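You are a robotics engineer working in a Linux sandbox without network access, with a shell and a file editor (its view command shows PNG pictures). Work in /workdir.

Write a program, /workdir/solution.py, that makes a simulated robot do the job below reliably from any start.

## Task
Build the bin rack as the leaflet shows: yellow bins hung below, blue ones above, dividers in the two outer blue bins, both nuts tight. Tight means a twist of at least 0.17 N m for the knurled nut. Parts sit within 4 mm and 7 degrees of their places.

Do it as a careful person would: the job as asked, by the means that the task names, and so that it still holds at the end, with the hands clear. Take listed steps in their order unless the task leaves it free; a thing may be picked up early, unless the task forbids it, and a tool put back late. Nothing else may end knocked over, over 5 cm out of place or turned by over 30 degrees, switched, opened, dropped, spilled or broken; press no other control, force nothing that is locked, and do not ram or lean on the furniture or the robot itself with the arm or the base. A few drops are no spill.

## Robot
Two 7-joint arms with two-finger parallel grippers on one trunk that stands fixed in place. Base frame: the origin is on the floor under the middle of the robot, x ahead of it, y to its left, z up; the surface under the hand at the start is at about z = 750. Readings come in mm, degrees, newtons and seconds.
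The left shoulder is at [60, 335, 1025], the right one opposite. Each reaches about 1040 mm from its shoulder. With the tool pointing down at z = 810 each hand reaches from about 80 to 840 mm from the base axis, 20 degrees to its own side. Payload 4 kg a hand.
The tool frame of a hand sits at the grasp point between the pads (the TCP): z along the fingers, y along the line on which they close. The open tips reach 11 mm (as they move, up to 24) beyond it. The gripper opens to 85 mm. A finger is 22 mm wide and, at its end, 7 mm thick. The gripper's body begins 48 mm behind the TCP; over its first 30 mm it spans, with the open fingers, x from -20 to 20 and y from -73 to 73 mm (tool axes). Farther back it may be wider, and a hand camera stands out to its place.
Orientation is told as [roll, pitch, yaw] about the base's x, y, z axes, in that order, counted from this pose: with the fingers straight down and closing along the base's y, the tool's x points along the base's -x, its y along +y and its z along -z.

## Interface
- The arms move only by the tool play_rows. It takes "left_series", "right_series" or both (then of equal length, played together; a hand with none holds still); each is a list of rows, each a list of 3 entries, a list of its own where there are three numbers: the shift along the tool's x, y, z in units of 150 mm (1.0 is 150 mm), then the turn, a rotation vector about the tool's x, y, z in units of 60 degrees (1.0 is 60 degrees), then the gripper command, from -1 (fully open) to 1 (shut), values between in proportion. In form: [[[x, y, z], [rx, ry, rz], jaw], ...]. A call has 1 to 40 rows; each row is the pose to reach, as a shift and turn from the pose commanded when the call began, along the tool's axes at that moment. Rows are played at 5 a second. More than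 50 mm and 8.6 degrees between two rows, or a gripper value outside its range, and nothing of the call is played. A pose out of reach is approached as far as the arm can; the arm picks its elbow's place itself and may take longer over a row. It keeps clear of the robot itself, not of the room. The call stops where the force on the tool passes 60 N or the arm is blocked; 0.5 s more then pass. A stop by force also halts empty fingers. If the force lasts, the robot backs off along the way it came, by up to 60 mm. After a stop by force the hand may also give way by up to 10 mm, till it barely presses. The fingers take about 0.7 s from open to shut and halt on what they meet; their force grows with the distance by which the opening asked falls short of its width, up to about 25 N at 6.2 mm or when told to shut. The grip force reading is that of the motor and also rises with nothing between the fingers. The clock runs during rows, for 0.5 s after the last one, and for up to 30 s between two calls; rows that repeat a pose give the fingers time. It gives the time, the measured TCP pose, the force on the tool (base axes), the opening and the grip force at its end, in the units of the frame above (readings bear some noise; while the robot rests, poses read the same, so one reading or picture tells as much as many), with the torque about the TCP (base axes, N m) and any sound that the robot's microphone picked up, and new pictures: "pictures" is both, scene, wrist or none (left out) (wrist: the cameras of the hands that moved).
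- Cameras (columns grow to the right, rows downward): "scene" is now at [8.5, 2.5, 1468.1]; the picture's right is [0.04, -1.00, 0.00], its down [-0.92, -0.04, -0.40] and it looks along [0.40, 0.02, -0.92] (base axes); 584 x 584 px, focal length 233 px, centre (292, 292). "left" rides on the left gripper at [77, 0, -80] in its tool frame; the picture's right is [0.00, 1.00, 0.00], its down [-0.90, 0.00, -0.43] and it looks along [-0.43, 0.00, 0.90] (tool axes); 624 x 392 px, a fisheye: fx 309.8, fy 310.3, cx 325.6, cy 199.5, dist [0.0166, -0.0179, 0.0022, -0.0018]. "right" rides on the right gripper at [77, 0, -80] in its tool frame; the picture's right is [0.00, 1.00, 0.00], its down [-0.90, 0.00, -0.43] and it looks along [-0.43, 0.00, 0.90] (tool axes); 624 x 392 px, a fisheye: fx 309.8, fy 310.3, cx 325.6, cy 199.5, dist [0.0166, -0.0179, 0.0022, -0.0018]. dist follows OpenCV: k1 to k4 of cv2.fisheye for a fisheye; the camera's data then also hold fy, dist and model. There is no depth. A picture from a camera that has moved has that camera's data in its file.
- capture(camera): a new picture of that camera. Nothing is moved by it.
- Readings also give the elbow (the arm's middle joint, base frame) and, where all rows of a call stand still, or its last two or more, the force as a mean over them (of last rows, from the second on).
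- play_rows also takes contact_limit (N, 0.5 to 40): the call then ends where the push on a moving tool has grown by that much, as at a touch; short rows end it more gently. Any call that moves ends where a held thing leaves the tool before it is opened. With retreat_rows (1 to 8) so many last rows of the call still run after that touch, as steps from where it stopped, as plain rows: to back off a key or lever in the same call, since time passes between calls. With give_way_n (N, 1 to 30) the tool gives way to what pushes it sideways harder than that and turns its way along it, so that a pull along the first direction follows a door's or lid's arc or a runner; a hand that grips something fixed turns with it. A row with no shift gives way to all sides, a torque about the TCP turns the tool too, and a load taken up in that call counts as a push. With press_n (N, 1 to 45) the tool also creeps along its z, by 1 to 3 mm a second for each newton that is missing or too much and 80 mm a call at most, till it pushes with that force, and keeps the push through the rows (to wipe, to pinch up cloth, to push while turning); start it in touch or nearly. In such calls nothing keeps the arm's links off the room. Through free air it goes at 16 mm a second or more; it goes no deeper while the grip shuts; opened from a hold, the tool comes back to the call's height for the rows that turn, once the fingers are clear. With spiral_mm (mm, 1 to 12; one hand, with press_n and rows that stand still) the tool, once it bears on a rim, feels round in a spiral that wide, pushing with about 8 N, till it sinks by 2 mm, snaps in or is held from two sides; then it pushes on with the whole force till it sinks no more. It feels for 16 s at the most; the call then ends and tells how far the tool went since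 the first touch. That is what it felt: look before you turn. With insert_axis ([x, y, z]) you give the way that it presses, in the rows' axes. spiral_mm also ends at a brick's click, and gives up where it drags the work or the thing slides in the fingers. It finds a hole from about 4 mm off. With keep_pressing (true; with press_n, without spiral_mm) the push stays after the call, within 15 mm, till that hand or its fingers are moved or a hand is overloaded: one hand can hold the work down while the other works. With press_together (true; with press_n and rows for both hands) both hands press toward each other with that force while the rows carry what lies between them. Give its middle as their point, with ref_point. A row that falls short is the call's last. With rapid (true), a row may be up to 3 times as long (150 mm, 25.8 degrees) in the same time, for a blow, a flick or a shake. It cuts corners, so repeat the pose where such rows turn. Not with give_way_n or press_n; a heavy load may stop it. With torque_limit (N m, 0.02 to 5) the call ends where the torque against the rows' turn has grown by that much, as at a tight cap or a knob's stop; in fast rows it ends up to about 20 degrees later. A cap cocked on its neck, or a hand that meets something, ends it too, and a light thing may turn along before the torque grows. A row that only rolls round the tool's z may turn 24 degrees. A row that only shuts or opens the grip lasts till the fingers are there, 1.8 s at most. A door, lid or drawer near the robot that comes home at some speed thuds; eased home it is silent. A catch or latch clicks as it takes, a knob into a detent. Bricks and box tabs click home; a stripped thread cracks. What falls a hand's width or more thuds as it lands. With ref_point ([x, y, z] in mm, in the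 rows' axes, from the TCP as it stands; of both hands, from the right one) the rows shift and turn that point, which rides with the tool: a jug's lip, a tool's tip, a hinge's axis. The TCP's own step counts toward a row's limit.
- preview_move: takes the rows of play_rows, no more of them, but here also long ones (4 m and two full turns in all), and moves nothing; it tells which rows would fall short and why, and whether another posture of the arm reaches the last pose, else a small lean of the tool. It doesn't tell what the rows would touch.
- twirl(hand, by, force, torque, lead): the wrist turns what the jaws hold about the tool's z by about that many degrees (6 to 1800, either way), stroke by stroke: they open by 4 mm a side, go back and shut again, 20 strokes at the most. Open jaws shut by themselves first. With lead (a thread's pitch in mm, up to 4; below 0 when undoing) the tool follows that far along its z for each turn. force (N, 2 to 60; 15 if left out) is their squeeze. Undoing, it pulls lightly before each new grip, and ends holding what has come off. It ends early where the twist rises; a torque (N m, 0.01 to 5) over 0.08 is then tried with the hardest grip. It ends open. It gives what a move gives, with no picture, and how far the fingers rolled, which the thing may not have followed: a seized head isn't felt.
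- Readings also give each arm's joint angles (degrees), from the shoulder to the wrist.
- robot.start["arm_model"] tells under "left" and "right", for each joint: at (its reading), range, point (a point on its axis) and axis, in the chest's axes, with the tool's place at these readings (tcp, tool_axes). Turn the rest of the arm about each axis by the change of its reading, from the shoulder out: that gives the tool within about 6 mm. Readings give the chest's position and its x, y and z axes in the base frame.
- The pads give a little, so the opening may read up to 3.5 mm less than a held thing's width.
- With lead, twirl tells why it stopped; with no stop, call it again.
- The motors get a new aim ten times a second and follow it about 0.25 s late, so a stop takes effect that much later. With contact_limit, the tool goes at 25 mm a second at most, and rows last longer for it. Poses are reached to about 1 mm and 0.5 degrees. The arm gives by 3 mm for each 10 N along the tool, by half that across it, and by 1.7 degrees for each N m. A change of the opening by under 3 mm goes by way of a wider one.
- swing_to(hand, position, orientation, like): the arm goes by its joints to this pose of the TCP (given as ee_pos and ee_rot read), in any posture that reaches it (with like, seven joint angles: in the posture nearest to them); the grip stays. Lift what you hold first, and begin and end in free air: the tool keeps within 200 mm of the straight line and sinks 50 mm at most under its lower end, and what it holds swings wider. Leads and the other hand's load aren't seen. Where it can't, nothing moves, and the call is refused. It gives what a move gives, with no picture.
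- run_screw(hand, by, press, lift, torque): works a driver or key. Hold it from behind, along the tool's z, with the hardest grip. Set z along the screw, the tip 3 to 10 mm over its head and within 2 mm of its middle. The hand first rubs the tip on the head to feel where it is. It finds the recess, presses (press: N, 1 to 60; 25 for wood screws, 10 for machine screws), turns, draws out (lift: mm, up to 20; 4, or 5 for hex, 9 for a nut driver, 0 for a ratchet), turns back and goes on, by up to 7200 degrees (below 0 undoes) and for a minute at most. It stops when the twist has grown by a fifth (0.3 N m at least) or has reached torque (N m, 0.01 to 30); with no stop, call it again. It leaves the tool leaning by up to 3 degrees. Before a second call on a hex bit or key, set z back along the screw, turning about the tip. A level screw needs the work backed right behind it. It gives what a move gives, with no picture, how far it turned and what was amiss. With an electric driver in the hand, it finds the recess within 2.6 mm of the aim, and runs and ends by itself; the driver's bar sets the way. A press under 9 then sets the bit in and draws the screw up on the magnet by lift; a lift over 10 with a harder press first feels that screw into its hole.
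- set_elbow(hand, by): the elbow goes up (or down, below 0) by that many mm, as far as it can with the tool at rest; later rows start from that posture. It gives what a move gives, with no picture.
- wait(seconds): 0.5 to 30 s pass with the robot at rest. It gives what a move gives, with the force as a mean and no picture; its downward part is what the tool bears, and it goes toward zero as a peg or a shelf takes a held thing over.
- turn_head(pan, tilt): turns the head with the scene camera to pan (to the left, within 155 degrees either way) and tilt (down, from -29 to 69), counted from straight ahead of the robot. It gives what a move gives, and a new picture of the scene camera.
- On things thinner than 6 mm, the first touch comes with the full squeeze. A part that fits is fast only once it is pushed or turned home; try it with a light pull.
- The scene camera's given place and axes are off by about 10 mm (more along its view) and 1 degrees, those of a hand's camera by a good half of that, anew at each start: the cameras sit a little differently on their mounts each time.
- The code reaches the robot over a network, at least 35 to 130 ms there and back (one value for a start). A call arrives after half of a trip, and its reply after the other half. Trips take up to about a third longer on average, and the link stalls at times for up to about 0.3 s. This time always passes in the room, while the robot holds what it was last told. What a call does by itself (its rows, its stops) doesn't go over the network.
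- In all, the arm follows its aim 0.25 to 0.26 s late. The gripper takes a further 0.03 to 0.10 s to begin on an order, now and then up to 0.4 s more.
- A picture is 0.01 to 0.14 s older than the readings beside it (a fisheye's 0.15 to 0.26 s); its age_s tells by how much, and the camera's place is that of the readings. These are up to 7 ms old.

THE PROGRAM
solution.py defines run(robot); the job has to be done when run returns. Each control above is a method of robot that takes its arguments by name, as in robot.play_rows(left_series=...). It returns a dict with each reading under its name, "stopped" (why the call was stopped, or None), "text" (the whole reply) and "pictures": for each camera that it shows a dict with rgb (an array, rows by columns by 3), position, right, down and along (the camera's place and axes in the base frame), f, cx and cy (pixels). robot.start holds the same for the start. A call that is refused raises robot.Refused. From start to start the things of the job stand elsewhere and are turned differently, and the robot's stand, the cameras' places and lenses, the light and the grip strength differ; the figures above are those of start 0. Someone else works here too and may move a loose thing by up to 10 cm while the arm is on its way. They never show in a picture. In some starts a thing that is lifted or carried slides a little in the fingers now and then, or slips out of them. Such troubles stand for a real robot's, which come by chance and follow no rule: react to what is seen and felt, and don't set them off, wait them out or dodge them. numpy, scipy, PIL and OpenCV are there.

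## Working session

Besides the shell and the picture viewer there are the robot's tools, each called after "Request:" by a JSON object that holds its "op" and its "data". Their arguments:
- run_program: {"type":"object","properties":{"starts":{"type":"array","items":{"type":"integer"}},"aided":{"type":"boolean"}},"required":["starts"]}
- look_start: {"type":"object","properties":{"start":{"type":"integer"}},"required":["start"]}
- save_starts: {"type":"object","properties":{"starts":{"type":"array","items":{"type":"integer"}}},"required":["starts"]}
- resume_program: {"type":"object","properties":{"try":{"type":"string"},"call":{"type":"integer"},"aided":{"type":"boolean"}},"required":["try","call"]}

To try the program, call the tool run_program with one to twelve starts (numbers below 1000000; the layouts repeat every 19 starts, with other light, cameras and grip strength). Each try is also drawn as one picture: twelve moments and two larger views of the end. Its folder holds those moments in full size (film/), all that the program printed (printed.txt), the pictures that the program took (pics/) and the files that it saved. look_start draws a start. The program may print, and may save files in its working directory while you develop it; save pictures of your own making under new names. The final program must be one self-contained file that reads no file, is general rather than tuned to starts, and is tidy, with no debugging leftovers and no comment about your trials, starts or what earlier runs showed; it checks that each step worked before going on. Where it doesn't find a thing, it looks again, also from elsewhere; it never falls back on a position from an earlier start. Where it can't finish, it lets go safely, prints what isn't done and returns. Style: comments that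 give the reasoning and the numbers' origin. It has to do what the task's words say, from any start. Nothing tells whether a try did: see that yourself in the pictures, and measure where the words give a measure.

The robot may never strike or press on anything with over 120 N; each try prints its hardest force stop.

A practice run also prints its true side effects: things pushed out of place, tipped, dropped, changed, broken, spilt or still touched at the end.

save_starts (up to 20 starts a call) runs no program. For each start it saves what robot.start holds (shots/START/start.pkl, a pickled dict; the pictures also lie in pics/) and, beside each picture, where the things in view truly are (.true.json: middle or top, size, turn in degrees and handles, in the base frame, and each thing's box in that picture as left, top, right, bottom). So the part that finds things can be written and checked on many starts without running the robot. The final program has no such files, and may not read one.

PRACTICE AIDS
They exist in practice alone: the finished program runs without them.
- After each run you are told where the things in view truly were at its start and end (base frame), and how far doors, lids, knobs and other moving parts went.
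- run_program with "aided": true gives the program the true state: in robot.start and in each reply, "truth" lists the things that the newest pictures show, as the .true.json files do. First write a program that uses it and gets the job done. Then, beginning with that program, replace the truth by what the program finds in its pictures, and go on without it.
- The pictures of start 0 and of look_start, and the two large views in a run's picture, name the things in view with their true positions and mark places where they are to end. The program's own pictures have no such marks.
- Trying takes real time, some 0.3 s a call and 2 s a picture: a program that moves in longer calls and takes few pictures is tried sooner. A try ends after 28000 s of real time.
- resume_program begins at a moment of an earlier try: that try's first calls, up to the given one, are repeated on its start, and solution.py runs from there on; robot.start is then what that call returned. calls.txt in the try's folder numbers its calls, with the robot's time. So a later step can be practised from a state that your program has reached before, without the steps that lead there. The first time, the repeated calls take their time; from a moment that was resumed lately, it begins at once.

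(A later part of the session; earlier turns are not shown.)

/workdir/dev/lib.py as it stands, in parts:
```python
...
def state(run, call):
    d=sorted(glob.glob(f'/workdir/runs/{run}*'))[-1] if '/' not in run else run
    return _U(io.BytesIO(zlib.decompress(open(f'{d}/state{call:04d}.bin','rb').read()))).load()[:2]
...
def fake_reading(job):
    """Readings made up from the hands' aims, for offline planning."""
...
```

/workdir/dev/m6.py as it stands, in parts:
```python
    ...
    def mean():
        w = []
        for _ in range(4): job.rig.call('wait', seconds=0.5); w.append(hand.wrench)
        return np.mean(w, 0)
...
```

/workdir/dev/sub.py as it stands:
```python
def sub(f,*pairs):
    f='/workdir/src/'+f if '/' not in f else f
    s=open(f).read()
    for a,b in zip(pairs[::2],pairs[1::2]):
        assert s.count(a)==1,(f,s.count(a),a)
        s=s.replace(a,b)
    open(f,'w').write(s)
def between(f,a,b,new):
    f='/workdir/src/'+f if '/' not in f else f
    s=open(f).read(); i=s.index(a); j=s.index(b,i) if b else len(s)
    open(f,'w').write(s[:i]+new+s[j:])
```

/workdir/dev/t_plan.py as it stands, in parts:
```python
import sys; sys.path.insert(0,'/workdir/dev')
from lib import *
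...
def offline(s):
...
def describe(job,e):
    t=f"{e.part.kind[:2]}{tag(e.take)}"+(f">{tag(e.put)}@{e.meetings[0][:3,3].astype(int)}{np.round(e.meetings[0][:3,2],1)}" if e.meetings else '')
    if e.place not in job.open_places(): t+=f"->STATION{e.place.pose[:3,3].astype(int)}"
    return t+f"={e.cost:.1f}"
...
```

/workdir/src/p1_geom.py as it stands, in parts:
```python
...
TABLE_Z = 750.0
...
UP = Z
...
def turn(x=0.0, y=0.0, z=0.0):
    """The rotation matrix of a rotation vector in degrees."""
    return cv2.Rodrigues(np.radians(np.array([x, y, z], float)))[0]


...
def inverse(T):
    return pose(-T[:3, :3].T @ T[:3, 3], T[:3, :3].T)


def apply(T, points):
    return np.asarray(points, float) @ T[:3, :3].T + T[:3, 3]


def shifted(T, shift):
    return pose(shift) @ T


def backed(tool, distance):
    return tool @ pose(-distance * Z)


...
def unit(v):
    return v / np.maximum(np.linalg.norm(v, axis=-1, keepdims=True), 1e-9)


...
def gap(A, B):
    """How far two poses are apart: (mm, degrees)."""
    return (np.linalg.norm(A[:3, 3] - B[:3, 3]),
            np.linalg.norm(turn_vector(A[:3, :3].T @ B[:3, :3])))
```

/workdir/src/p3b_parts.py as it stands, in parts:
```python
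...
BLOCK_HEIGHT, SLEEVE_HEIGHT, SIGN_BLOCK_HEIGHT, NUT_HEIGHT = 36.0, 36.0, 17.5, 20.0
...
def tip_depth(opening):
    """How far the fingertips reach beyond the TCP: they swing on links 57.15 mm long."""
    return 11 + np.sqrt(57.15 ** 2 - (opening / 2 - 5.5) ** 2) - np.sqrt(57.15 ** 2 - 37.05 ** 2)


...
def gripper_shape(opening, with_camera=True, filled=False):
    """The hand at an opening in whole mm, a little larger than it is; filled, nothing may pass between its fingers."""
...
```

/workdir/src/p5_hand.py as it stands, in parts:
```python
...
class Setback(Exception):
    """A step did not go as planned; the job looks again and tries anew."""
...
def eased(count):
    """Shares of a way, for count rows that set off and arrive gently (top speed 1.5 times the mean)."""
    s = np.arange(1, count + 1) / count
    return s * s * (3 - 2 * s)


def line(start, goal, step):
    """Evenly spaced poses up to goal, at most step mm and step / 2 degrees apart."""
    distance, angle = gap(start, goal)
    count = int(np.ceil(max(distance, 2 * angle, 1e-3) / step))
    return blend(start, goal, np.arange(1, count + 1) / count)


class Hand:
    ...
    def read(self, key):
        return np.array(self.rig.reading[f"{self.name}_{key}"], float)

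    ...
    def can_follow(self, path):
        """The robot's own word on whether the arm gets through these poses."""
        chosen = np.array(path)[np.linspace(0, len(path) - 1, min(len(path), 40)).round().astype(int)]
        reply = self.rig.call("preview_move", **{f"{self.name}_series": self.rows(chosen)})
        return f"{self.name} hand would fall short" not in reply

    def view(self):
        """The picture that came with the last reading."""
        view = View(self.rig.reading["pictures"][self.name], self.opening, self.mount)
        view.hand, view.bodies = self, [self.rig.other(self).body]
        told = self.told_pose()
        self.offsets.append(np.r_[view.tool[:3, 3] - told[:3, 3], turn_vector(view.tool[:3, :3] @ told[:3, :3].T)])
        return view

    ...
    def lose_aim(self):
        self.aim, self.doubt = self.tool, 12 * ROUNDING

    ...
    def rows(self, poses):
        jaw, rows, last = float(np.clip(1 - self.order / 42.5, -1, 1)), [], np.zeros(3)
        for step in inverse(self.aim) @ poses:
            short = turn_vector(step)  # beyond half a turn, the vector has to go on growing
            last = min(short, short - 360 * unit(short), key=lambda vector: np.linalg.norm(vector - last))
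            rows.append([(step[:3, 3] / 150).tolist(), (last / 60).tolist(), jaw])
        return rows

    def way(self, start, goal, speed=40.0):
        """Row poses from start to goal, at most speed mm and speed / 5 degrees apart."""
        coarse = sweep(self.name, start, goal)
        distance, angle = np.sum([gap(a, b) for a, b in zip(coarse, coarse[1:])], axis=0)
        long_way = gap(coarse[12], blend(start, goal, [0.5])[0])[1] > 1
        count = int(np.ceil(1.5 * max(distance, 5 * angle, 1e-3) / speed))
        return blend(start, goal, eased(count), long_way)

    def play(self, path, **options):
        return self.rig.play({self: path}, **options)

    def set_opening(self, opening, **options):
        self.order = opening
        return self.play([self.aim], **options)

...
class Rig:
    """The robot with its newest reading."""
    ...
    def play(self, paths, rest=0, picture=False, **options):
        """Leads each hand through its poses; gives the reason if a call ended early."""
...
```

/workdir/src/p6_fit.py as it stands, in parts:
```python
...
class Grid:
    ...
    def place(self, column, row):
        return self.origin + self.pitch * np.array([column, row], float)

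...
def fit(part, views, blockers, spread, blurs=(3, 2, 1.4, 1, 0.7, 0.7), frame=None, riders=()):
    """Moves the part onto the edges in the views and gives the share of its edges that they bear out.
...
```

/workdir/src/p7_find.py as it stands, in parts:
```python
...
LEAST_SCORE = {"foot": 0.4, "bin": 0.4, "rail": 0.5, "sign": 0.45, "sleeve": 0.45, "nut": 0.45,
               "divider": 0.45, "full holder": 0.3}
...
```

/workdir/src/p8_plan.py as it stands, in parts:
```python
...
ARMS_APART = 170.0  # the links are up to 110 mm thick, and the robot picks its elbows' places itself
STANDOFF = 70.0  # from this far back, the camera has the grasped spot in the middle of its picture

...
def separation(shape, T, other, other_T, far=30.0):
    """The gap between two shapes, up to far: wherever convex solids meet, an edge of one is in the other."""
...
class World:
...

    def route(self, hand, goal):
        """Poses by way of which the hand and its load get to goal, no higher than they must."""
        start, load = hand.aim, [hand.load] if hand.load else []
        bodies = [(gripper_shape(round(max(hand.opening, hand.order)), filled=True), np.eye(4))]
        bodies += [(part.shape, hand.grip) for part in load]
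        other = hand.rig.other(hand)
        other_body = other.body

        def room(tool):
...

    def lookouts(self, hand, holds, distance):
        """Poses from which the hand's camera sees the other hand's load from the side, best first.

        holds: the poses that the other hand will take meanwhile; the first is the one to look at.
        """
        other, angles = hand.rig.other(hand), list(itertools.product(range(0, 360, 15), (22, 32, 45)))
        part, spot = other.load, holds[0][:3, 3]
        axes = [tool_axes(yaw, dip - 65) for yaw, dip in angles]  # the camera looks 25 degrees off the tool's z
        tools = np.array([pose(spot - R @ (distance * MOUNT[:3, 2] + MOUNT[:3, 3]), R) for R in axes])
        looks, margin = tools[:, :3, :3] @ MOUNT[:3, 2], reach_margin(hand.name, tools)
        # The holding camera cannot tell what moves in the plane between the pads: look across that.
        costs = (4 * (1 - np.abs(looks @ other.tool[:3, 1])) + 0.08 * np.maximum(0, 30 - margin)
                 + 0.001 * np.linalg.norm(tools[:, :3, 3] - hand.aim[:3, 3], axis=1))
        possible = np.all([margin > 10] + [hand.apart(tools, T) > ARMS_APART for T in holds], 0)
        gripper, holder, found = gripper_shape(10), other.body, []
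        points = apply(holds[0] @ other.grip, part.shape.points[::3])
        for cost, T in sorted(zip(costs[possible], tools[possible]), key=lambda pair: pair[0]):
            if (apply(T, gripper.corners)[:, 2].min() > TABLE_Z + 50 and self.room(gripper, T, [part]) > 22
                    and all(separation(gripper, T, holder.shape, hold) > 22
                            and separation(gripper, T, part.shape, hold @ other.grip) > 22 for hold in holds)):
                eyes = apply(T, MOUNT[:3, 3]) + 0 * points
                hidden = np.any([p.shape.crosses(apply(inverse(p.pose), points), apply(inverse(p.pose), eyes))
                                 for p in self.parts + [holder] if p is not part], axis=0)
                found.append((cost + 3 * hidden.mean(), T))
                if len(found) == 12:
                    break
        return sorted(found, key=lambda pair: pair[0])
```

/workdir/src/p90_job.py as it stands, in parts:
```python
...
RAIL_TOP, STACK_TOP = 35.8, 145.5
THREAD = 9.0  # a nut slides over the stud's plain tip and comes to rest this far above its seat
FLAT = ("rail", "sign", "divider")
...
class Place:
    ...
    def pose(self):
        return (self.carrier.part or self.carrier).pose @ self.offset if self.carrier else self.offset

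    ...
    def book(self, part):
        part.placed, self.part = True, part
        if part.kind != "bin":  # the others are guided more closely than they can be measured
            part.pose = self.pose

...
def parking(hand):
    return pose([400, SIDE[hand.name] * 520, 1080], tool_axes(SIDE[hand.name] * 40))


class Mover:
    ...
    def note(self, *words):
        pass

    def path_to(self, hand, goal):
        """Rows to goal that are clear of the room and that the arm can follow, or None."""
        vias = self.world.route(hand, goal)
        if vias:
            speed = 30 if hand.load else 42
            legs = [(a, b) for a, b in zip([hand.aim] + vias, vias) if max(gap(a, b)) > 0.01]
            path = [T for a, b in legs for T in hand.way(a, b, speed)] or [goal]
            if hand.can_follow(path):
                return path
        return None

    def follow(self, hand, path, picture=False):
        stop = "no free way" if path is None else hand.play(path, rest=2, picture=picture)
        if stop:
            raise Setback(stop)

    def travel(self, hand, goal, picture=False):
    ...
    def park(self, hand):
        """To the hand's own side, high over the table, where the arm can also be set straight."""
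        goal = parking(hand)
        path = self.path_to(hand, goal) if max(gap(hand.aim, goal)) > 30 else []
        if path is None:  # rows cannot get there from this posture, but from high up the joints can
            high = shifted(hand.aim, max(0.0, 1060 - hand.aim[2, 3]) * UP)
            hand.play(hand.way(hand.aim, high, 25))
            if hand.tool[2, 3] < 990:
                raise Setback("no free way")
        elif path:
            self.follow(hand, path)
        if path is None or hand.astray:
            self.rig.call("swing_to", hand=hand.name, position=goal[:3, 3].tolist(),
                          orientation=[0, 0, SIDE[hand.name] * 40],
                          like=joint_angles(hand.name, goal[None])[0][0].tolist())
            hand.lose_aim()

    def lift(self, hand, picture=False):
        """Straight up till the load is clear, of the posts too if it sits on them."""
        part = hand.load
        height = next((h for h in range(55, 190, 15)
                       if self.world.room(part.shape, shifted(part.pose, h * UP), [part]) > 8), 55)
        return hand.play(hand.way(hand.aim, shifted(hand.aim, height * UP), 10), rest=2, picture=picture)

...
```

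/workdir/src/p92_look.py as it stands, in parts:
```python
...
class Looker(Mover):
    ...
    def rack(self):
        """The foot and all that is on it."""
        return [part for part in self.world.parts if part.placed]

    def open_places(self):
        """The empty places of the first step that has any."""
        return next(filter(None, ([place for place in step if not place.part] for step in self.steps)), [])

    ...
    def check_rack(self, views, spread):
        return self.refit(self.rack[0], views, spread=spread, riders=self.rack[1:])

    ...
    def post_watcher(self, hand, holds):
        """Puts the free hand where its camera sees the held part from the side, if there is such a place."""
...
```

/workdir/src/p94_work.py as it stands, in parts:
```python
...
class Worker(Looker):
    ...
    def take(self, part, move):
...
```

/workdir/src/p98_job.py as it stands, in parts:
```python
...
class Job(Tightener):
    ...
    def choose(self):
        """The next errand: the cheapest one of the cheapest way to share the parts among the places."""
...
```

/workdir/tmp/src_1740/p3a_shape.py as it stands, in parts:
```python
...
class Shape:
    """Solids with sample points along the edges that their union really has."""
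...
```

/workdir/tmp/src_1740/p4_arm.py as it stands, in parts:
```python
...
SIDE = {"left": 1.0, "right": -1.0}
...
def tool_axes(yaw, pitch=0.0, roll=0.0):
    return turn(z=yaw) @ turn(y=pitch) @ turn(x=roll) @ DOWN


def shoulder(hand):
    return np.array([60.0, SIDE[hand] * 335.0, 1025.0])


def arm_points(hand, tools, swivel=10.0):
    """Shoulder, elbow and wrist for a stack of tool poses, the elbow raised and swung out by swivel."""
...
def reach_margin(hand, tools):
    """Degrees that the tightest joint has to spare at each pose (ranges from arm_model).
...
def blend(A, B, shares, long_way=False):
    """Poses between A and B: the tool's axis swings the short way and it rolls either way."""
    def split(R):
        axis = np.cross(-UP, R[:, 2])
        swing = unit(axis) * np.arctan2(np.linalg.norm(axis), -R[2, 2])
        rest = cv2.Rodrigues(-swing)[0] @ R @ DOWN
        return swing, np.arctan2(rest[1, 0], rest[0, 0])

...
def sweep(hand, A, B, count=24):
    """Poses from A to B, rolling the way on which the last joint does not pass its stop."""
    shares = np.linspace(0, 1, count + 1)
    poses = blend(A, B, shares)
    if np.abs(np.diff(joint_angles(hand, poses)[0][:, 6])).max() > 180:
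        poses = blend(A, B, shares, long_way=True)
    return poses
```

```bash
cd /workdir; cat dev/sub.py; grep -n "\.way(\|eased(\|sweep(\|blend(" src/*.py | cut -c1-170; cat src/p2_cam.py | head -60
```

```text
def sub(f,*pairs):
    f='/workdir/src/'+f if '/' not in f else f
    s=open(f).read()
    for a,b in zip(pairs[::2],pairs[1::2]):
        assert s.count(a)==1,(f,s.count(a),a)
        s=s.replace(a,b)
    open(f,'w').write(s)
def between(f,a,b,new):
    f='/workdir/src/'+f if '/' not in f else f
    s=open(f).read(); i=s.index(a); j=s.index(b,i) if b else len(s)
    open(f,'w').write(s[:i]+new+s[j:])
src/p4_arm.py:73:def blend(A, B, shares, long_way=False):
src/p4_arm.py:93:def sweep(hand, A, B, count=24):
src/p4_arm.py:96:    poses = blend(A, B, shares)
src/p4_arm.py:98:        poses = blend(A, B, shares, long_way=True)
src/p5_hand.py:18:def eased(count):
src/p5_hand.py:28:    return blend(start, goal, np.arange(1, count + 1) / count)
src/p5_hand.py:109:            places = [(T, b[:3, 3] - a[:3, 3]) for a, b in legs for T in blend(a, b, np.linspace(0, 1, 9))]
src/p5_hand.py:135:        coarse = sweep(self.name, start, goal)
src/p5_hand.py:137:        long_way = gap(coarse[12], blend(start, goal, [0.5])[0])[1] > 1
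src/p5_hand.py:139:        return blend(start, goal, eased(count), long_way)
src/p7_find.py:76:    def _blend(self, z, picture_of):
src/p7_find.py:104:            field = self._blend(key, directions).astype(np.complex64)
src/p7_find.py:111:            self.maps[key] = self._coarse(self._blend(key[1], lambda v, p: v.sample(p, colour_share(v, colour))), 1.0)
src/p7_find.py:121:        return ndimage.minimum_filter(self._coarse(self._blend(TABLE_Z + 4, plain), 1.5), 7)
src/p8_plan.py:265:            legs = [sweep(hand.name, a, b, int(2 + max(gap(a, b)[0] / 12, count)))
src/p90_job.py:91:            path = [T for a, b in legs for T in hand.way(a, b, speed)] or [goal]
src/p90_job.py:117:            hand.play(hand.way(hand.aim, high, 25))
src/p90_job.py:133:        return hand.play(hand.way(hand.aim, shifted(hand.aim, height * UP), 10), rest=2, picture=picture)
src/p90_job.py:138:        stop = hand.play(hand.way(hand.aim, goal, 15), rest=2, picture=True)
src/p90_job.py:140:            stop = hand.play(hand.way(hand.aim, goal, 15), rest=2, picture=True)
src/p92_look.py:55:                paths[hand] = hand.way(hand.aim, goal, 42)
src/p96_nut.py:58:            self.follow(hand, hand.way(hand.aim, shifted(hold, nut.pose[:3, 3] + 3 * UP)), picture=True)
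src/p96_nut.py:65:        self.follow(hand, hand.way(hand.aim, shifted(hand.aim, 35 * UP), 15))


# ----------------------------------------------------------------------------
# Hand cameras
# ----------------------------------------------------------------------------
# The camera's nominal place on the tool, from the robot's description.
MOUNT = pose([76.9, 0.0, -79.9],
             np.array([[0.0, -0.9026, -0.4305], [1.0, 0.0, 0.0], [0.0, -0.4305, 0.9026]]))


class View:
    """A fisheye picture with the pose of the tool that carried the camera."""

    def __init__(self, picture, opening, mount=MOUNT):
        axes = np.array([picture["right"], picture["down"], picture["along"]], float).T
        told = pose(picture["position"], Rotation.from_matrix(axes).as_matrix())
        self.tool = told @ inverse(MOUNT)
        self.rgb = np.ascontiguousarray(picture["rgb"][..., :3])
        self.focal = np.array([picture["f"], picture["fy"]], float)
        self.centre = np.array([picture["cx"], picture["cy"]], float)
        self.dist = np.array(picture["dist"], float)
        self.opening = opening
        self.image = cv2.GaussianBlur(self.rgb.astype(np.float32), (0, 0), 0.6)
        self.clear, self.colours = None, {}
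        self.hand, self.bodies = None, []  # whose camera it is, and the other hand as it stood
        self.set_mount(mount)

    def set_mount(self, mount):
        self.camera = self.tool @ mount
        self.eye = self.camera[:3, 3]

    def _bend(self, angle):
        a2 = angle * angle
        k = self.dist
        return angle * (1 + a2 * (k[0] + a2 * (k[1] + a2 * (k[2] + a2 * k[3]))))

    def project(self, points):
        c = (points - self.eye) @ self.camera[:3, :3]
        radius = np.maximum(np.hypot(c[..., 0], c[..., 1]), 1e-9)
        angle = np.arctan2(radius, c[..., 2])
        # The lens formula folds back beyond the picture's rim; keep such points outside.
        bent = np.where(angle < 1.25, self._bend(angle), 9.0)
        return c[..., :2] * (bent / radius)[..., None] * self.focal + self.centre

    def camera_rays(self, pixels):
        d = (np.asarray(pixels, float) - self.centre) / self.focal
        bent = np.maximum(np.linalg.norm(d, axis=-1), 1e-9)
        angle = bent.copy()
        for _ in range(6):
            angle += bent - self._bend(angle)
        return np.concatenate([d * (np.sin(angle) / bent)[..., None], np.cos(angle)[..., None]], -1)

    def rays(self, pixels):
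        return self.camera_rays(pixels) @ self.camera[:3, :3].T

    def on_plane(self, pixels, z):
        d = self.rays(pixels)
        return self.eye + d * ((z - self.eye[2]) / np.minimum(d[..., 2], -1e-3))[..., None]

    def shows(self, pixels):
```

```bash
cd /workdir; cp -r src tmp/src_033; cat > tmp/e.py <<'EOF'
import sys; sys.path.insert(0,'/workdir/dev')
from sub import *
between('p8_plan.py','    def route(self, hand, goal):','    def lookouts(','''    def routes(self, hand, goal):
        """Ways for a hand and its load to goal, each as three strings of poses: up, across and down.

        The way across is as low as things allow, so that what slips out does not fall far.
        """
        start, load, other = hand.aim, [hand.load] if hand.load else [], hand.rig.other(hand).body
        bodies = [(gripper_shape(round(max(hand.opening, hand.order)), filled=True), np.eye(4))]
        bodies += [(part.shape, hand.grip) for part in load]

        def room(tool):
            placed = [(shape, tool @ T) for shape, T in bodies]
            return min(min(self.room(shape, T, load), separation(shape, T, other.shape, other.pose),
                           apply(T, shape.corners)[:, 2].min() - TABLE_Z - LITTER) for shape, T in placed)

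        def upright(a, b):
            return blend(a, b, np.linspace(0, 1, 2 + int(gap(a, b)[0] / 12)))

        straight = sweep(hand.name, start, goal, 40)
        run = np.cumsum([0] + [distance + angle for distance, angle in map(gap, straight, straight[1:])])
        # Only near its ends, where the hand is slow, may a way come closer to things; a load may slide down.
        first, last = (min(room(T) - 1, 8) for T in (start, goal))
        needs = np.minimum(np.minimum(first + 0.3 * run, last + 0.3 * (run[-1] - run)), 26 if load else 18)
        margin = min(4, reach_margin(hand.name, start[None])[0] - 1)
        apart = min(ARMS_APART - 20, hand.apart(start[None])[0] - 5)
        inward = unit((shoulder(hand.name) - straight[20, :3, 3]) * [1, 1, 0])
        for bow in (0, 60, -60, 130):
            across = [shifted(T, bow * np.sin(np.pi * s) * inward) for T, s in zip(straight, np.linspace(0, 1, 41))]
            lifts = [next((h for h in range(0, 300, 12) if room(shifted(T, h * UP)) >= need), 300)
                     for T, need in zip(across, needs)]
            lifts = np.max(lifts - (run[:, None] - run) ** 2 / 80, axis=1)  # rounded off over each obstacle
            across = np.array([shifted(T, h * UP) for T, h in zip(across, lifts)])
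            legs = upright(start, across[0]), across, upright(across[-1], goal)
            poses = np.concatenate(legs)
            if (reach_margin(hand.name, poses).min() > margin and hand.apart(poses).min() > apart
                    and all(room(T) >= need for leg, wanted in zip(legs, (first, 0.6 * needs - 4, last))
                            for T, need in zip(leg, np.broadcast_to(wanted, len(leg))))):
                yield legs

''')
sub('p8_plan.py','''STANDOFF = 70.0 ''','''LITTER = 45.0  # the height of pens, pegs and parts that someone may have moved
STANDOFF = 70.0 ''')
between('p5_hand.py','def eased(count):','def line(','''def paced(poses, speed):
    """Rows along a string of close poses that set off and arrive gently, at most speed mm and speed / 5 degrees."""
    run = np.cumsum([0] + [max(distance, 5 * angle, 1e-6) for distance, angle in map(gap, poses, poses[1:])])
    s = np.linspace(0, 1, 1 + int(np.ceil(1.5 * run[-1] / speed)))[1:]  # the top speed is 1.5 times the mean
    places = np.interp(run[-1] * s * s * (3 - 2 * s), run, np.arange(len(poses)))
    before = np.minimum(places.astype(int), len(poses) - 2)
    return [blend(poses[i], poses[i + 1], [place - i])[0] for i, place in zip(before, places)]


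''')
between('p5_hand.py','    def way(self','    def play(self, path','''    def way(self, goal, speed=40.0):
        """Rows straight to goal."""
        return paced(sweep(self.name, self.aim, goal), speed)

''')
import re
for f in ('p90_job.py','p92_look.py','p96_nut.py'):
    s=open('/workdir/src/'+f).read().replace('hand.way(hand.aim, ','hand.way('); open('/workdir/src/'+f,'w').write(s)
between('p90_job.py','        vias = self.world.route(hand, goal)','    def follow(','''        for legs in self.world.routes(hand, goal):
            path = [T for leg in legs if max(gap(leg[0], leg[-1])) > 0.01 for T in paced(leg, 30 if hand.load else 42)]
            if hand.can_follow(path or [goal]):
                return path or [goal]
        return None

''')
sub('p90_job.py','''    return pose([400, SIDE[hand.name] * 520, 1080], tool_axes(SIDE[hand.name] * 40))''',
'''    """High over the hand's own side of the table; with a load, well away from the table's edge."""
    x, y = (520, 380) if hand.load else (400, 520)
    return pose([x, SIDE[hand.name] * y, 1080], tool_axes(SIDE[hand.name] * 40))''',
'''        """To the hand's own side, high over the table, where the arm can also be set straight."""''',
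'''        """Out of the way, to where the arm can also be set straight."""''')
EOF
python tmp/e.py; cat dev/t_plan.py
```

```text
import sys; sys.path.insert(0,'/workdir/dev')
from lib import *
class FR:
    start={}
class H:
    def __init__(s,n,rig): s.name=n; s.rig=rig
class R:
    def __init__(s): s.hands=(H('left',s),H('right',s)); s.left,s.right=s.hands
    def other(s,h): return s.left if h is s.right else s.right
def offline(s):
    job=Job.__new__(Job); job.rig=R(); W=job.world=World()
    ps,W.clutter=pickle.load(open(f'/workdir/tmp/world{s}.pkl','rb')); W.parts=[q for p in ps for q in pieces(Part(*p))]
    F=W.parts[0]; F.pose=pose(F.pose[:3,3],turn(z=heading(F.pose))); job.steps=leaflet(F)
    f=f'/workdir/tmp/bare{s}.pkl'
    if not os.path.exists(f):
        M=pickle.load(open('/workdir/tmp/mounts2.pkl','rb')); V=survey(s)
        for h in V:
            for v in V[h]: v.set_mount(M[(s,h)])
        pickle.dump(Search(V['left']+V['right'],*TABLE).bareness(),open(f,'wb'))
    W.bare=pickle.load(open(f,'rb')); W.grid=Search([],*TABLE).grid
    return job
def tag(m): return f"{m.hand.name[0].upper()}{m.grasp.width:.0f}/{np.degrees(np.arccos(-m.grasp.pose[2,2])):.0f}"
def describe(job,e):
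    t=f"{e.part.kind[:2]}{tag(e.take)}"+(f">{tag(e.put)}@{e.meetings[0][:3,3].astype(int)}{np.round(e.meetings[0][:3,2],1)}" if e.meetings else '')
    if e.place not in job.open_places(): t+=f"->STATION{e.place.pose[:3,3].astype(int)}"
    return t+f"={e.cost:.1f}"
if __name__=='__main__':
  for s in map(int,sys.argv[1:]):
    job=offline(s); out=f'{s}: '; t=time.time()
    while job.open_places():
        try: e=job.choose()
        except Setback as x:
            out+=f'NONE({x}) '; pl=job.open_places()[0]; c=[p for p in job.world.parts if pl.suits(p)]
            if not c: break
            c[0].pose=pl.pose; pl.book(c[0]); continue
        if e.meetings or e.place not in job.open_places() or e.cost>5: out+=describe(job,e)+' '
        e.part.pose=e.place.pose
        if e.place in job.open_places(): e.place.book(e.part)
    print(out,'%.0fs'%(time.time()-t),flush=True)
```

```bash
cd /workdir; export OMP_NUM_THREADS=1; cat > dev/t_walk.py <<'EOF'
"""Kinematic walk through the whole job, to test the routes."""
import sys; sys.path.insert(0,'/workdir/dev')
from lib import *
from t_plan import offline, describe
import lib
def build(s):
    f=f'/workdir/tmp/errands{s}.pkl'
    if os.path.exists(f) and not os.environ.get('NEW'): return pickle.load(open(f,'rb'))
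    job=offline(s); rig=Rig.__new__(Rig); rig.reading={}
    for n in ('left','right'):
        h=Hand.__new__(Hand); h.rig,h.name,h.offsets,h.order,h.load,h.grip,h.grasp,h.tries=rig,n,[],85,None,None,None,0
        h.aim=parking(h); setattr(rig,n,h)
    rig.hands=(rig.left,rig.right); job.rig=rig
    first={p:p.pose for p in job.world.parts}; es=[]
    while job.open_places():
        e=job.choose(); es.append((e,describe(job,e))); e.part.pose=e.place.pose
        if e.place in job.open_places(): e.place.book(e.part)
    for st in job.steps:
        for pl in st: pl.part.placed=False; pl.part=None
    for p,T in first.items(): p.pose=T
    pickle.dump((job,es),open(f,'wb')); return job,es
def walk(s):
    job,es=build(s); out=[]; stats=[]
    def play(paths,**o):
        for h,p in paths.items():
            q=[h.aim]+list(p)
            g=np.array([gap(a,b) for a,b in zip(q,q[1:])]); assert g[:,0].max()<50 and g[:,1].max()<8.6,g.max(0)
            h.aim=p[-1]
            if h.load:
                h.load.pose=h.aim@h.grip
                stats.extend(apply(T@h.grip,h.load.shape.corners)[:,2].min()-TABLE_Z for T in p)
        fake_reading(job)
    job.rig.play=play; Hand.can_follow=lambda s,p:True; Hand.astray=False
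    def call(c,hand,position,**k): h=getattr(job.rig,hand); h.aim=parking(h); out.append('SWING'); fake_reading(job)
    job.rig.call=call; Hand.lose_aim=lambda s:None
    job.note=lambda *w: out.append(w[0]+':'+cur) if w[0] in ('DETOUR','NO LOOKOUT') else None
    fake_reading(job)
    def grip(h,part,g,S):
        h.order,h.grasp=g.wide,g; job.travel(h,backed(part.pose@S@g.pose,STANDOFF)); h.aim=part.pose@S@g.pose
        h.order=0; h.load=part; h.grip=inverse(h.aim)@part.pose@S; part.pose=part.pose@S; fake_reading(job)
    def release(h): h.load=None; h.order=h.grasp.loose; h.aim=backed(h.aim,STANDOFF); fake_reading(job)
    t=time.time()
    for e,d in es:
        try:
            cur=d+'/take'; h=e.take.hand; job.park(job.rig.other(h)); grip(h,e.part,e.take.grasp,inverse(e.part.pose)@e.take.at); job.lift(h)
            if e.meetings:
                cur=d+'/meet'; k=e.put.hand; job.park(k); job.follow(h,next(filter(None,(job.path_to(h,T) for T in e.meetings)),None))
                grip(k,e.part,e.put.grasp,e.symmetry); release(h); job.park(h); h=k
            cur=d+'/bring'; pl=e.place; h.grip=h.grip@inverse(inverse(pl.pose)@e.put.to); h.load.pose=h.aim@h.grip
            job.travel(h,pl.pose@pose(pl.lead)@inverse(h.grip))
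            at=lambda z: pl.pose@pose(z*UP)@inverse(h.grip)
            if pl.kind in FLAT and pl.carrier: job.post_watcher(h,[h.aim,at(pl.rise/2),at(0),backed(at(0),STANDOFF)])
            h.aim=at(0); release(h)
        except Setback as x:
            out.append(f'FAIL({x}):{cur}')
            for h in job.rig.hands: h.load=None; h.aim=parking(h)
            fake_reading(job)
        e.part.pose=e.place.pose
        if e.place in job.open_places(): e.place.book(e.part)
    st=np.array(stats)
    print(s,' '.join(out),'| rows',len(st),'height mean %.0f p50 %.0f p90 %.0f max %.0f'%(st.mean(),*np.percentile(st,[50,90,100])),'%.0fs'%(time.time()-t),flush=True)
if __name__=='__main__':
    for s in map(int,sys.argv[1:]): walk(s)
EOF
(python dev/t_walk.py 18 10 0 2 4 6 8 12 14 16 > tmp/w0.txt 2>&1 &) ; (python dev/t_walk.py 11 13 1 3 5 7 9 15 17 > tmp/w1.txt 2>&1 &); sleep 240; cat tmp/w0.txt tmp/w1.txt
```

```text
18  | rows 834 height mean 106 p50 92 p90 177 max 209 7s
10 NO LOOKOUT:diL3/0=0.8/bring | rows 663 height mean 105 p50 90 p90 186 max 214 9s
0  | rows 704 height mean 117 p50 116 p90 193 max 223 8s
11  | rows 819 height mean 112 p50 93 p90 187 max 252 7s
13  | rows 595 height mean 111 p50 99 p90 191 max 221 8s
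1  | rows 766 height mean 102 p50 85 p90 181 max 211 6s
```

```bash
cd /workdir; cat > src/p96_nut.py <<'EOF'


# ----------------------------------------------------------------------------
# Tightening the nuts
# ----------------------------------------------------------------------------
PITCH = 1.25  # the studs are M8
TIGHT = 0.26  # N m: the task's 0.17 and three times the scatter of a torque reading
NUT_OPENING = 38  # twirl opens the fingers about this far between strokes
SMALL_TWIRL = 14  # degrees; a leaning hand that rolls so little keeps its pads nearly flat on the nut


def nut_hold(spot, yaw, lean_, flip):
    """The tool's pose on a nut at spot, leaning about the line on which the fingers close."""
    depth = 9 - lean_ / 6  # past the knurled rim, less far where a lean brings a corner near the sign
    return pose(spot + 15 * UP, tool_axes(yaw, -lean_)) @ pose((depth - tip_depth(24)) * Z, turn(z=flip))


class Tightener(Worker):
    """Runs a nut down its stud.  The last twist is always twirl's, whose grip is harder than that of rows."""

    def nut_stance(self, nut):
        """A hand, the (yaw, lean, flip) of its hold, and how far it can swing to either side of that.

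        Upright, the wrist can roll all round.  A far stud is reached only with a lean, and there
        the whole hand has to swing about the stud instead, or the pads would tip the rack.
        """
        gripper, spot = gripper_shape(NUT_OPENING), nut.pose[:3, 3]
        hands = sorted(self.rig.hands, key=lambda hand: -SIDE[hand.name] * spot[1])
        ways = [(180, 0), *itertools.product((55, 45, 35, 25), (10, 15, 20, 25, 30))]
        for (swing, lean_), hand in itertools.product(ways, hands):
            outward = np.degrees(np.arctan2(*(spot - shoulder(hand.name))[1::-1]))
            for flip in (180, 0):
                tools = np.array([nut_hold(spot, outward + a, lean_, flip) for a in np.linspace(-swing, swing, 25)])
                margins = np.minimum(*(reach_margin(hand.name, shifted(tools, h * UP)) for h in (-THREAD, 35)))
                if ((margins if lean_ else margins[12]).min() > 9
                        and min(self.world.room(gripper, shifted(T, NUT_HEIGHT * UP), [nut]) for T in tools) > 3):
                    return hand, (outward, lean_, flip), swing
        raise Setback("no hand can turn the nut")

    def measure_nut(self, place, view):
        """The fingers may drag the light rack a little, and the nut's place goes down the stud with it."""
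        nut = place.part
        nut.pose = place.pose
        self.check_rack([view], (2, 2, 0, 0, 0, 0.4))
        before = nut.pose
        score = fit(nut, [view], self.world.parts, (2, 2, 0.7, 0, 0, 0))
        self.note("NUT", nut, before, [view], score)
        if score < LEAST_SCORE["nut"]:
            raise Setback("the nut does not show on its stud", nut)
        place.offset[2, 3] += nut.pose[2, 3] - place.pose[2, 3]

    def swing_nut(self, hand, hold_at, swing):
        """One stroke by rows, following the thread; gives the degrees turned and whether the nut has seated."""
        first = hand.tool
        hand.set_opening(0, rest=1)
        angles = np.linspace(0, 2 * swing, 13)
        path = np.array([shifted(hold_at(swing - a), -PITCH * a / 360 * UP) for a in angles])
        stop = hand.play(paced(path, 40), rest=1, torque_limit=0.12)  # it runs at a third of that
        self.note("swing", stop, hand)
        return gap(first, hand.tool)[1], bool(stop)

    def tighten(self, place):
        nut = place.part
        nut.pose = place.pose
        hand, (yaw, lean_, flip), swing = self.nut_stance(nut)
        self.note("STANCE", hand.name, yaw, lean_, flip, swing)

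        def hold_at(angle, height=0.0):
            return nut_hold(nut.pose[:3, 3] + height * UP, yaw + angle, lean_, flip)

        self.park(self.rig.other(hand))
        hand.order = NUT_OPENING
        self.travel(hand, hold_at(0, 35), picture=True)
        self.measure_nut(place, hand.view())
        self.follow(hand, hand.way(hold_at(0, 12)), picture=True)
        self.measure_nut(place, hand.view())
        by_rows, firm = lean_ > 0, 0
        for _ in range(70):  # the thread is some six turns long
            start = swing if by_rows else SMALL_TWIRL / 2
            if hand.play(hand.way(hold_at(start, 3)) + [hold_at(start)], rest=1):
                raise Setback("the fingers met something at the nut", nut)
            if by_rows:
                turned, seated = self.swing_nut(hand, hold_at, swing)
                by_rows = not seated
            else:
                reply = self.rig.call("twirl", hand=hand.name, by=SMALL_TWIRL if lean_ else 900, force=15,
                                      torque=TIGHT, lead=PITCH)
                hand.lose_aim()
                turned = reply["fingers rolled"]
                firm = firm + 1 if "torque asked for" in reply["text"] else 0
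                by_rows = lean_ > 0 and not reply["stopped"]
            hand.set_opening(NUT_OPENING)
            self.follow(hand, hand.way(hold_at(0, 3)), picture=True)
            place.offset[2, 3] -= PITCH * turned / 360
            self.measure_nut(place, hand.view())
            if firm == 2:  # a freshly set hand has met the full twist again
                break
        self.follow(hand, hand.way(hold_at(0, 38), 15))
        left = place.offset[2, 3] - STACK_TOP
        self.note("NUT END", firm, left)
        if firm < 2 or left > 0.6 * THREAD:
            raise Setback(f"the nut is not tight, {left:.0f} mm over its seat", nut)
        place.tight = True
        place.book(nut)
EOF
cat tmp/w0.txt tmp/w1.txt; grep -n "twirl\|stopped" runs/033_start30/dev.txt | cut -c1-250 | tail -12; grep -E "^(69[0-9]|70[0-5]) " runs/033_start30/calls.txt | head -20; head -3 runs/033_start30/calls.txt
```

```text
18  | rows 834 height mean 106 p50 92 p90 177 max 209 7s
10 NO LOOKOUT:diL3/0=0.8/bring | rows 663 height mean 105 p50 90 p90 186 max 214 9s
0  | rows 704 height mean 117 p50 116 p90 193 max 223 8s
2  | rows 756 height mean 117 p50 107 p90 191 max 221 8s
11  | rows 819 height mean 112 p50 93 p90 187 max 252 7s
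13  | rows 595 height mean 111 p50 99 p90 191 max 221 8s
1  | rows 766 height mean 102 p50 85 p90 181 max 211 6s
3  | rows 550 height mean 99 p50 82 p90 186 max 217 6s
624:  #700 twirl {'hand': 'left', 'by': 300, 'force': 15, 'torque': 0.26, 'lead': 1.25} | fingers rolled: 300.0 / strokes: 3
626:  #703 twirl {'hand': 'left', 'by': 300, 'force': 15, 'torque': 0.26, 'lead': 1.25} | fingers rolled: 184.0 / strokes: 4 / stopped: the grip shut on nothing
637:  #724 twirl {'hand': 'left', 'by': 300, 'force': 15, 'torque': 0.26, 'lead': 1.25} | fingers rolled: 166.0 / strokes: 2 / stopped: the grip shut on nothing
639:  #728 twirl {'hand': 'left', 'by': 300, 'force': 15, 'torque': 0.26, 'lead': 1.25} | fingers rolled: 189.0 / strokes: 2 / stopped: the grip shut on nothing
660:  #763 twirl {'hand': 'left', 'by': 300, 'force': 15, 'torque': 0.26, 'lead': 1.25} | fingers rolled: 176.0 / strokes: 2 / stopped: the grip shut on nothing
671:  #782 twirl {'hand': 'left', 'by': 300, 'force': 15, 'torque': 0.26, 'lead': 1.25} | fingers rolled: 175.0 / strokes: 2 / stopped: the grip shut on nothing
682:  #801 twirl {'hand': 'left', 'by': 300, 'force': 15, 'torque': 0.26, 'lead': 1.25} | fingers rolled: 0.0 / strokes: 0 / stopped: the grip shut on nothing
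693:  #822 twirl {'hand': 'left', 'by': 300, 'force': 15, 'torque': 0.26, 'lead': 1.25} | fingers rolled: 31.0 / strokes: 1 / stopped: the grip shut on nothing
695:  #826 twirl {'hand': 'left', 'by': 300, 'force': 15, 'torque': 0.26, 'lead': 1.25} | fingers rolled: 126.0 / strokes: 2 / stopped: the grip shut on nothing
706:  #845 twirl {'hand': 'left', 'by': 300, 'force': 15, 'torque': 0.26, 'lead': 1.25} | fingers rolled: 0.0 / strokes: 0 / stopped: the grip shut on nothing
717:  #864 twirl {'hand': 'left', 'by': 300, 'force': 15, 'torque': 0.26, 'lead': 1.25} | fingers rolled: 0.0 / strokes: 0 / stopped: the grip shut on nothing
728:  #885 twirl {'hand': 'left', 'by': 300, 'force': 15, 'torque': 0.26, 'lead': 1.25} | fingers rolled: 0.0 / strokes: 0 / stopped: the jaws are shut, and hold nothing
690 1733.9 s play_rows
691 1735.5 s play_rows
692 1736.7 s play_rows
693 1739.0 s play_rows
694 1739.3 s preview_move
695 1743.2 s play_rows
696 1745.8 s play_rows
697 1767.2 s twirl
698 1772.8 s play_rows
699 1774.0 s play_rows
700 1796.5 s twirl
701 1802.1 s play_rows
702 1803.3 s play_rows
703 1833.2 s twirl
704 1834.3 s play_rows
705 1840.7 s play_rows
1 2.6 s play_rows
2 4.6 s play_rows
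3 8.4 s play_rows
```

```bash
cd /workdir; grep -h OFF runs/033*/dev.txt | sed -E 's/.*OFF //; s/[][]//g' | python -c "
import sys,numpy as np
a=np.array([[float(x) for x in l.split()] for l in sys.stdin]); np.set_printoptions(precision=2,suppress=True,linewidth=150)
print(len(a)); print(np.percentile(a,[0,2,10,50,90,98,100],axis=0)); d=np.linalg.norm(a[:,1:4],axis=1); print(a[d>2.2])"; grep -B9 -A6 'met something' runs/033_start28/dev.txt | cut -c1-200; echo; grep -B6 -A3 'grip on the' runs/033_start23/dev.txt | cut -c1-200
```

```text
183
[[ 0.   -2.7  -3.07 -3.56 -4.37 -5.35 -0.89]
 [ 0.   -1.74 -1.54 -2.49 -1.63 -0.81 -0.46]
 [ 0.02 -1.02 -0.75 -1.95 -0.42 -0.37 -0.23]
 [ 0.72 -0.05  0.2  -0.61  0.76  0.07  0.  ]
 [ 0.8   0.72  1.07  0.89  2.79  0.72  0.33]
 [ 0.84  1.49  1.58  2.2   2.97  1.75  0.6 ]
 [ 0.88  4.    6.75  4.04  3.58  4.44  1.06]]
[[ 0.49 -0.14  0.66 -2.25  2.58  0.33 -0.05]
 [ 0.71 -0.47  0.73 -2.05  2.72 -0.21 -0.03]
 [ 0.68 -0.43  0.77 -2.31  2.85  0.16  0.02]
 [ 0.81 -1.74 -1.74 -0.16 -0.44  0.11 -0.  ]
 [ 0.66 -1.21 -0.39 -1.92  1.28  1.75  0.63]
 [ 0.67  0.45 -0.9  -3.56  0.28 -0.34 -0.08]
 [ 0.03 -0.78 -1.89  3.23 -4.37 -0.89 -0.45]
 [ 0.82 -0.16 -0.94  2.55 -0.04 -0.42  0.05]
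 [ 0.54 -0.43  0.82 -2.73  2.71  0.31 -0.18]
 [ 0.77 -0.4   0.94 -2.37  2.91 -0.04 -0.18]
 [ 0.72  0.46  0.16 -2.31  1.5  -0.22  0.33]
 [ 0.03  1.6   0.38  1.65 -0.02 -2.59  0.  ]
 [ 0.    4.    6.75 -0.99  3.58  1.75  0.14]
 [ 0.75 -1.02 -0.75 -2.15 -0.58  0.48  0.  ]
 [ 0.71 -0.46 -0.24 -2.23  0.11 -0.    0.  ]
 [ 0.1   3.27 -3.07  4.04 -1.01 -5.35  0.15]
 [ 0.76 -0.55  1.5  -1.82  2.83  0.07 -0.18]
 [ 0.    2.34  2.7  -0.92  0.38 -0.23 -0.  ]
 [ 0.75  1.1   1.44 -1.44  2.98 -0.08  0.37]
 [ 0.02 -2.11 -1.08  2.81  0.59  2.58 -0.89]
 [ 0.02 -0.62  1.37 -2.7  -1.33  0.2  -0.13]
 [ 0.52  0.08  0.52 -2.16  2.67  0.28 -0.37]
 [ 0.75 -0.7   1.12 -2.16  2.56  0.05 -0.31]
 [ 0.74  1.37  0.67 -1.73  1.82 -0.34 -0.  ]
 [ 0.75  0.81  1.57 -1.46  3.11 -0.26  0.14]
 [ 0.57  0.77 -0.24 -2.92  1.3  -0.04  0.29]
 [ 0.   -2.7  -0.58 -1.93 -1.06  4.44 -0.32]]
#612 t1513 NUT nut [543.1 192.8 896.6] d [-1.6 0.48 -0.19 0. 0. 0. ] 0.72 seen 44 o126
  #614 twirl {'hand': 'left', 'by': 900, 'force': 15, 'torque': 0.26, 'lead': 1.25} | fingers rolled: 1.0 / strokes: 2 / stopped: the twist at the wrist rose to the torque asked for
#615 t1527 NUT nut [543.1 192.7 896.7] d [-1.51 0.56 0.08 0. 0. 0. ] 0.75 seen 45 o127
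#616 t1528 NUT END True 2.12
SNAP 616
#616 t1528 PLAN nut [588 -202 765] R24/0=0.9
#622 t1551 refit nut [588.5 -202.7 756.3] d [-0.04 -0.05 0.13 0.04 -0.03 0. ] 0.86 seen 40 o128
#623 t1553 refit nut [588.5 -202.9 756.9] d [-0.07 -0.24 0.62 -0.04 0. 0. ] 0.81 seen 84 o129
#624 t1557 down STOP 13 touch e [-0.5 0.5 0. -0. -0.2 -0.1] F [0.4 1. -1.1] M [-0.06 -0. 0.02] w 47.9
#624 t1557 SETBACK the fingers met something at the nut
SNAP 624
#639 t1591 refit foot [549.5 40.9 749.4] d [0.48 -1.21 0.3 0. 0. 0.15] 0.54 seen 2809 o130
#639 t1591 refit foot [549.5 40.8 749.4] d [0.04 0.01 0.03 0. 0. 0.01] 0.54 seen 2811 o131
#639 t1591 refit nut [557.4 -108.8 903.9] d [-0.15 -0.6 -0. -1.82 -0.42 -0. ] 0.17 seen 174 o132
#639 t1591 OFF 0.00 [-0.15 -0.6 -0. -1.82 -0.42 -0. ]
#639 t1591 on rack nut [556. -108.4 905.6] d [-0.67 -1.93 1.65 -3.87 0.28 0.37] 0.00 seen 160 o133

SNAP 407
#407 t888 PLAN blue bin [733 418 775] L3/15=1.9
#412 t905 refit blue bin [733.6 418.3 757.1] d [0.01 0.02 0.12 0.03 0.01 -0. ] 0.80 seen 229 o082
#413 t908 refit blue bin [733.5 418.3 756.7] d [-0.08 -0.15 -0.4 -0.03 0.28 0.06] 0.75 seen 444 o083
~#414 t911 down None e [0.6 -0.1 0.2 -0.1 -0.2 -0.1] F [-0.5 -0.1 -0.5] M [0.01 -0.04 0. ] w 13.1
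#415 t912 shut 5.90 2.60 e [0.5 0. 0. 0.3 -0.1 -0. ] F [0.6 -0.7 0.2] M [0.03 0.03 -0.02] w 5.9
#415 t912 SETBACK the grip on the blue bin reads 5.9 mm
SNAP 415
#428 t935 refit divider [763.2 266.3 757. ] d [-0.04 -0.03 -0.02 -0.08 0. -0.08] 0.62 seen 210 o084
#428 t935 check divider [763.24 266.32 757.03] 0.61
```

```bash
cd /workdir; grep -B8 -A12 'met something' runs/033_start29/dev.txt | cut -c1-200; grep -E "slipped|found|PLAN" runs/033*/dev.txt | grep -B1 -A2 slipped | cut -c10-200
```

```text
#283 t684 refit sleeve [761.3 -113.4 748.5] d [-0.08 0.05 0.33 -0.41 -0.14 0. ] 0.75 seen 345 o091
#283 t684 check sleeve [761.31 -113.36 748.52] 0.69
#283 t684 review sleeve 0.78 334.40 1.01 1.42
SNAP 283
#283 t684 PLAN sleeve [761 -113 766] R20/40=3.3
#292 t729 refit sleeve [760.5 -110.7 748.8] d [-0.02 0.17 -0.04 0.05 0.06 -0. ] 0.90 seen 62 o092
#293 t732 refit sleeve [760.3 -110.8 749. ] d [-0.15 -0.13 0.13 0.12 0.16 -0. ] 0.88 seen 123 o093
#294 t734 down STOP 8 (touch e [-0.6 0.3 -0. 0.3 0.1 -0.2] F [-0.5 0.4 -0.1] M [0.03 -0.02 0.03] w 44.0
#294 t734 SETBACK the fingers met something at the sleeve
SNAP 294
#307 t762 refit foot [698.3 30.2 749.6] d [-1.52 -0.71 2.03 0. 0. 0.04] 0.69 seen 2272 o094
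#307 t762 refit foot [698.3 30.2 749.7] d [0.01 0.01 0.04 0. 0. -0. ] 0.69 seen 2272 o095
#307 t762 refit nut [641.5 -194.3 759. ] d [-0.07 -0.04 -0.18 -0. -0.04 0. ] 0.88 seen 213 o096
#307 t762 check nut [641.49 -194.3 759. ] 0.85
#307 t762 refit nut [706.1 -192.8 758.9] d [-0. -0. 0.09 -0.05 0.01 -0. ] 0.89 seen 201 o097
#307 t762 check nut [706.12 -192.83 758.87] 0.87
#307 t762 review sleeve 0.84 100.60 0.89 0.66
#307 t762 refit sleeve [690.6 -121.2 807.3] d [1.6 0.38 1.65 -0.02 -2.59 0. ] 0.33 seen 220 o098
#307 t762 OFF 0.03 [1.6 0.38 1.65 -0.02 -2.59 0. ]
#307 t762 on rack sleeve [690.7 -119.5 813.1] d [-0.11 0.36 7.39 -0.51 0.39 1.26] 0.03 seen 162 o099
#307 t762 found sleeve [760.5 -112.1 750.3] d [0. 0. 0. 0. 0. 0.] 0.80 seen 303 o100
start19/dev.txt:#412 t903 PLAN blue bin [344 289 775] R10/0=0.1
start19/dev.txt:#422 t929 SETBACK the blue bin slipped out of the fingers
start19/dev.txt:#436 t954 found blue bin [309.8 220.5 756.5] d [0. 0. 0. 0. 0. 0.] 0.68 seen 1377 o089
start19/dev.txt:#436 t954 PLAN blue bin [309 220 776] R10/0=0.5

start23/dev.txt:#529 t1133 PLAN sign [607 -447 778] R3/30=4.4
start23/dev.txt:#540 t1162 SETBACK the sign slipped out of the fingers
start23/dev.txt:#553 t1193 found sign [621.2 -425.9 763.4] d [0. 0. 0. 0. 0. 0.] 0.65 seen 2107 o120
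start23/dev.txt:#553 t1193 PLAN sign [630 -401 762] R8/90>L3/30=7.3

start29/dev.txt:#492 t1201 PLAN blue bin [486 336 775] L10/15=0.7
start29/dev.txt:#503 t1230 SETBACK the blue bin slipped out of the fingers
start29/dev.txt:#515 t1252 found blue bin [545.5 242.2 755. ] d [0. 0. 0. 0. 0. 0.] 0.56 seen 1206 o156
start29/dev.txt:#515 t1252 PLAN blue bin [597 414 775] L10/15=0.7

start32/dev.txt:#226 t528 PLAN sleeve [384 -260 775] R20/30=2.3
start32/dev.txt:#234 t577 SETBACK the sleeve slipped out of the fingers
start32/dev.txt:#247 t603 found sleeve [416. -251.3 758.2] d [0. 0. 0. 0. 0. 0.] 0.71 seen 359 o066
start32/dev.txt:#247 t603 PLAN sleeve [416 -251 776] R20/30=2.3

start32/dev.txt:#498 t1152 PLAN divider [662 231 781] L3/0=0.8
start32/dev.txt:#510 t1193 SETBACK the divider slipped out of the fingers
start32/dev.txt:#522 t1216 PLAN divider [707 234 781] L3/0=0.8
start32/dev.txt:#558 t1290 PLAN divider [622 -48 864] R3/0=0.8
```

```bash
cd /workdir; export OMP_NUM_THREADS=1; cat tmp/w0.txt tmp/w1.txt; cat > tmp/t.py <<'EOF'
exec(open('/workdir/dev/lib.py').read())
job,x=state('033_start29',294); fake_reading(job)
h=job.rig.right; W=job.world
print(h.aim[:3,3],h.aim[:3,2],h.aim[:3,0],h.order)
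for p in W.parts:
    s=separation(gripper_shape(44),h.aim,p.shape,p.pose)
    if s<29: print(p,p.pose[:3,3],s)
F=job.rack[0]
for sx in (-150,150): print('post top in tool',apply(inverse(h.aim)@F.pose,[sx,0,160]))
print(arm_points('right',h.aim[None]))
EOF
python tmp/t.py; ls runs/033_start29/pics | sed -n '1,400p' | grep -E '^(29[0-9])_' | grep png
```

```text
18  | rows 834 height mean 106 p50 92 p90 177 max 209 7s
10 NO LOOKOUT:diL3/0=0.8/bring | rows 663 height mean 105 p50 90 p90 186 max 214 9s
0  | rows 704 height mean 117 p50 116 p90 193 max 223 8s
2  | rows 756 height mean 117 p50 107 p90 191 max 221 8s
4 NO LOOKOUT:diL3/0=0.8/bring | rows 675 height mean 109 p50 92 p90 187 max 218 7s
11  | rows 819 height mean 112 p50 93 p90 187 max 252 7s
13  | rows 595 height mean 111 p50 99 p90 191 max 221 8s
1  | rows 766 height mean 102 p50 85 p90 181 max 211 6s
3  | rows 550 height mean 99 p50 82 p90 186 max 217 6s
5  | rows 753 height mean 98 p50 82 p90 177 max 219 5s
[ 760.36 -134.03  801.18] [-0.    0.64 -0.77] [ 0.01 -0.77 -0.64] 44
foot [698.91  28.67 747.6 ] 10.676911336333433
nut [ 706.3  -193.59  757.58] 25.403424483600965
rail [698.91  28.67 767.6 ] 14.934360192055031
rail [ 608.45 -296.35  757.18] 15.19004228426943
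sleeve [ 760.33 -110.85  748.96] 12.093615359957536
post top in tool [-308.71   48.84  118.87]
post top in tool [-79.03  68.82 -73.09]
(array([  60., -335., 1025.]), array([[ 464.59, -352.29, 1139.39]]), array([[ 761.77, -332.43, 1038.72]]))
296_left.png
```

```bash
cd /workdir; export OMP_NUM_THREADS=1; cat >> tmp/t.py <<'EOF'
G=gripper_shape(44)
for d in (0,5,10,15,20,27):
    T=backed(h.aim,-d)
    print(d,[(str(p),i,round(s,1)) for p in W.parts for i,so in enumerate(G.solids) if (s:=separation(Shape([so],spacing=4),T,p.shape,p.pose))<12])
print(h.grasp.pose, h.grasp.wide)
EOF
python tmp/t.py | tail -12; ls runs/033_start29/pics | tail -5; ls runs/033_start29/ | grep -v '^o\|state'
```

```text
post top in tool [-79.03  68.82 -73.09]
(array([  60., -335., 1025.]), array([[ 464.59, -352.29, 1139.39]]), array([[ 761.77, -332.43, 1038.72]]))
0 [('foot', 6, np.float64(10.7))]
5 [('foot', 6, np.float64(10.4)), ('rail', 6, np.float64(10.3))]
10 [('foot', 6, np.float64(10.1)), ('rail', 6, np.float64(6.7))]
15 [('foot', 6, np.float64(9.7)), ('rail', 6, np.float64(6.2))]
20 [('foot', 6, np.float64(9.5)), ('rail', 6, np.float64(5.8))]
27 [('foot', 5, np.float64(10.9)), ('foot', 6, np.float64(9.1)), ('rail', 6, np.float64(5.1))]
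[[ 0.77 -0.   -0.64 10.59]
 [ 0.   -1.    0.    0.  ]
 [-0.64 -0.   -0.77 36.62]
 [ 0.    0.    0.    1.  ]] 44
841_left.png
843_left.json
843_left.png
845_left.json
845_left.png
calls.txt
dev.txt
film
film.png
pics
printed.txt
solution.py
```

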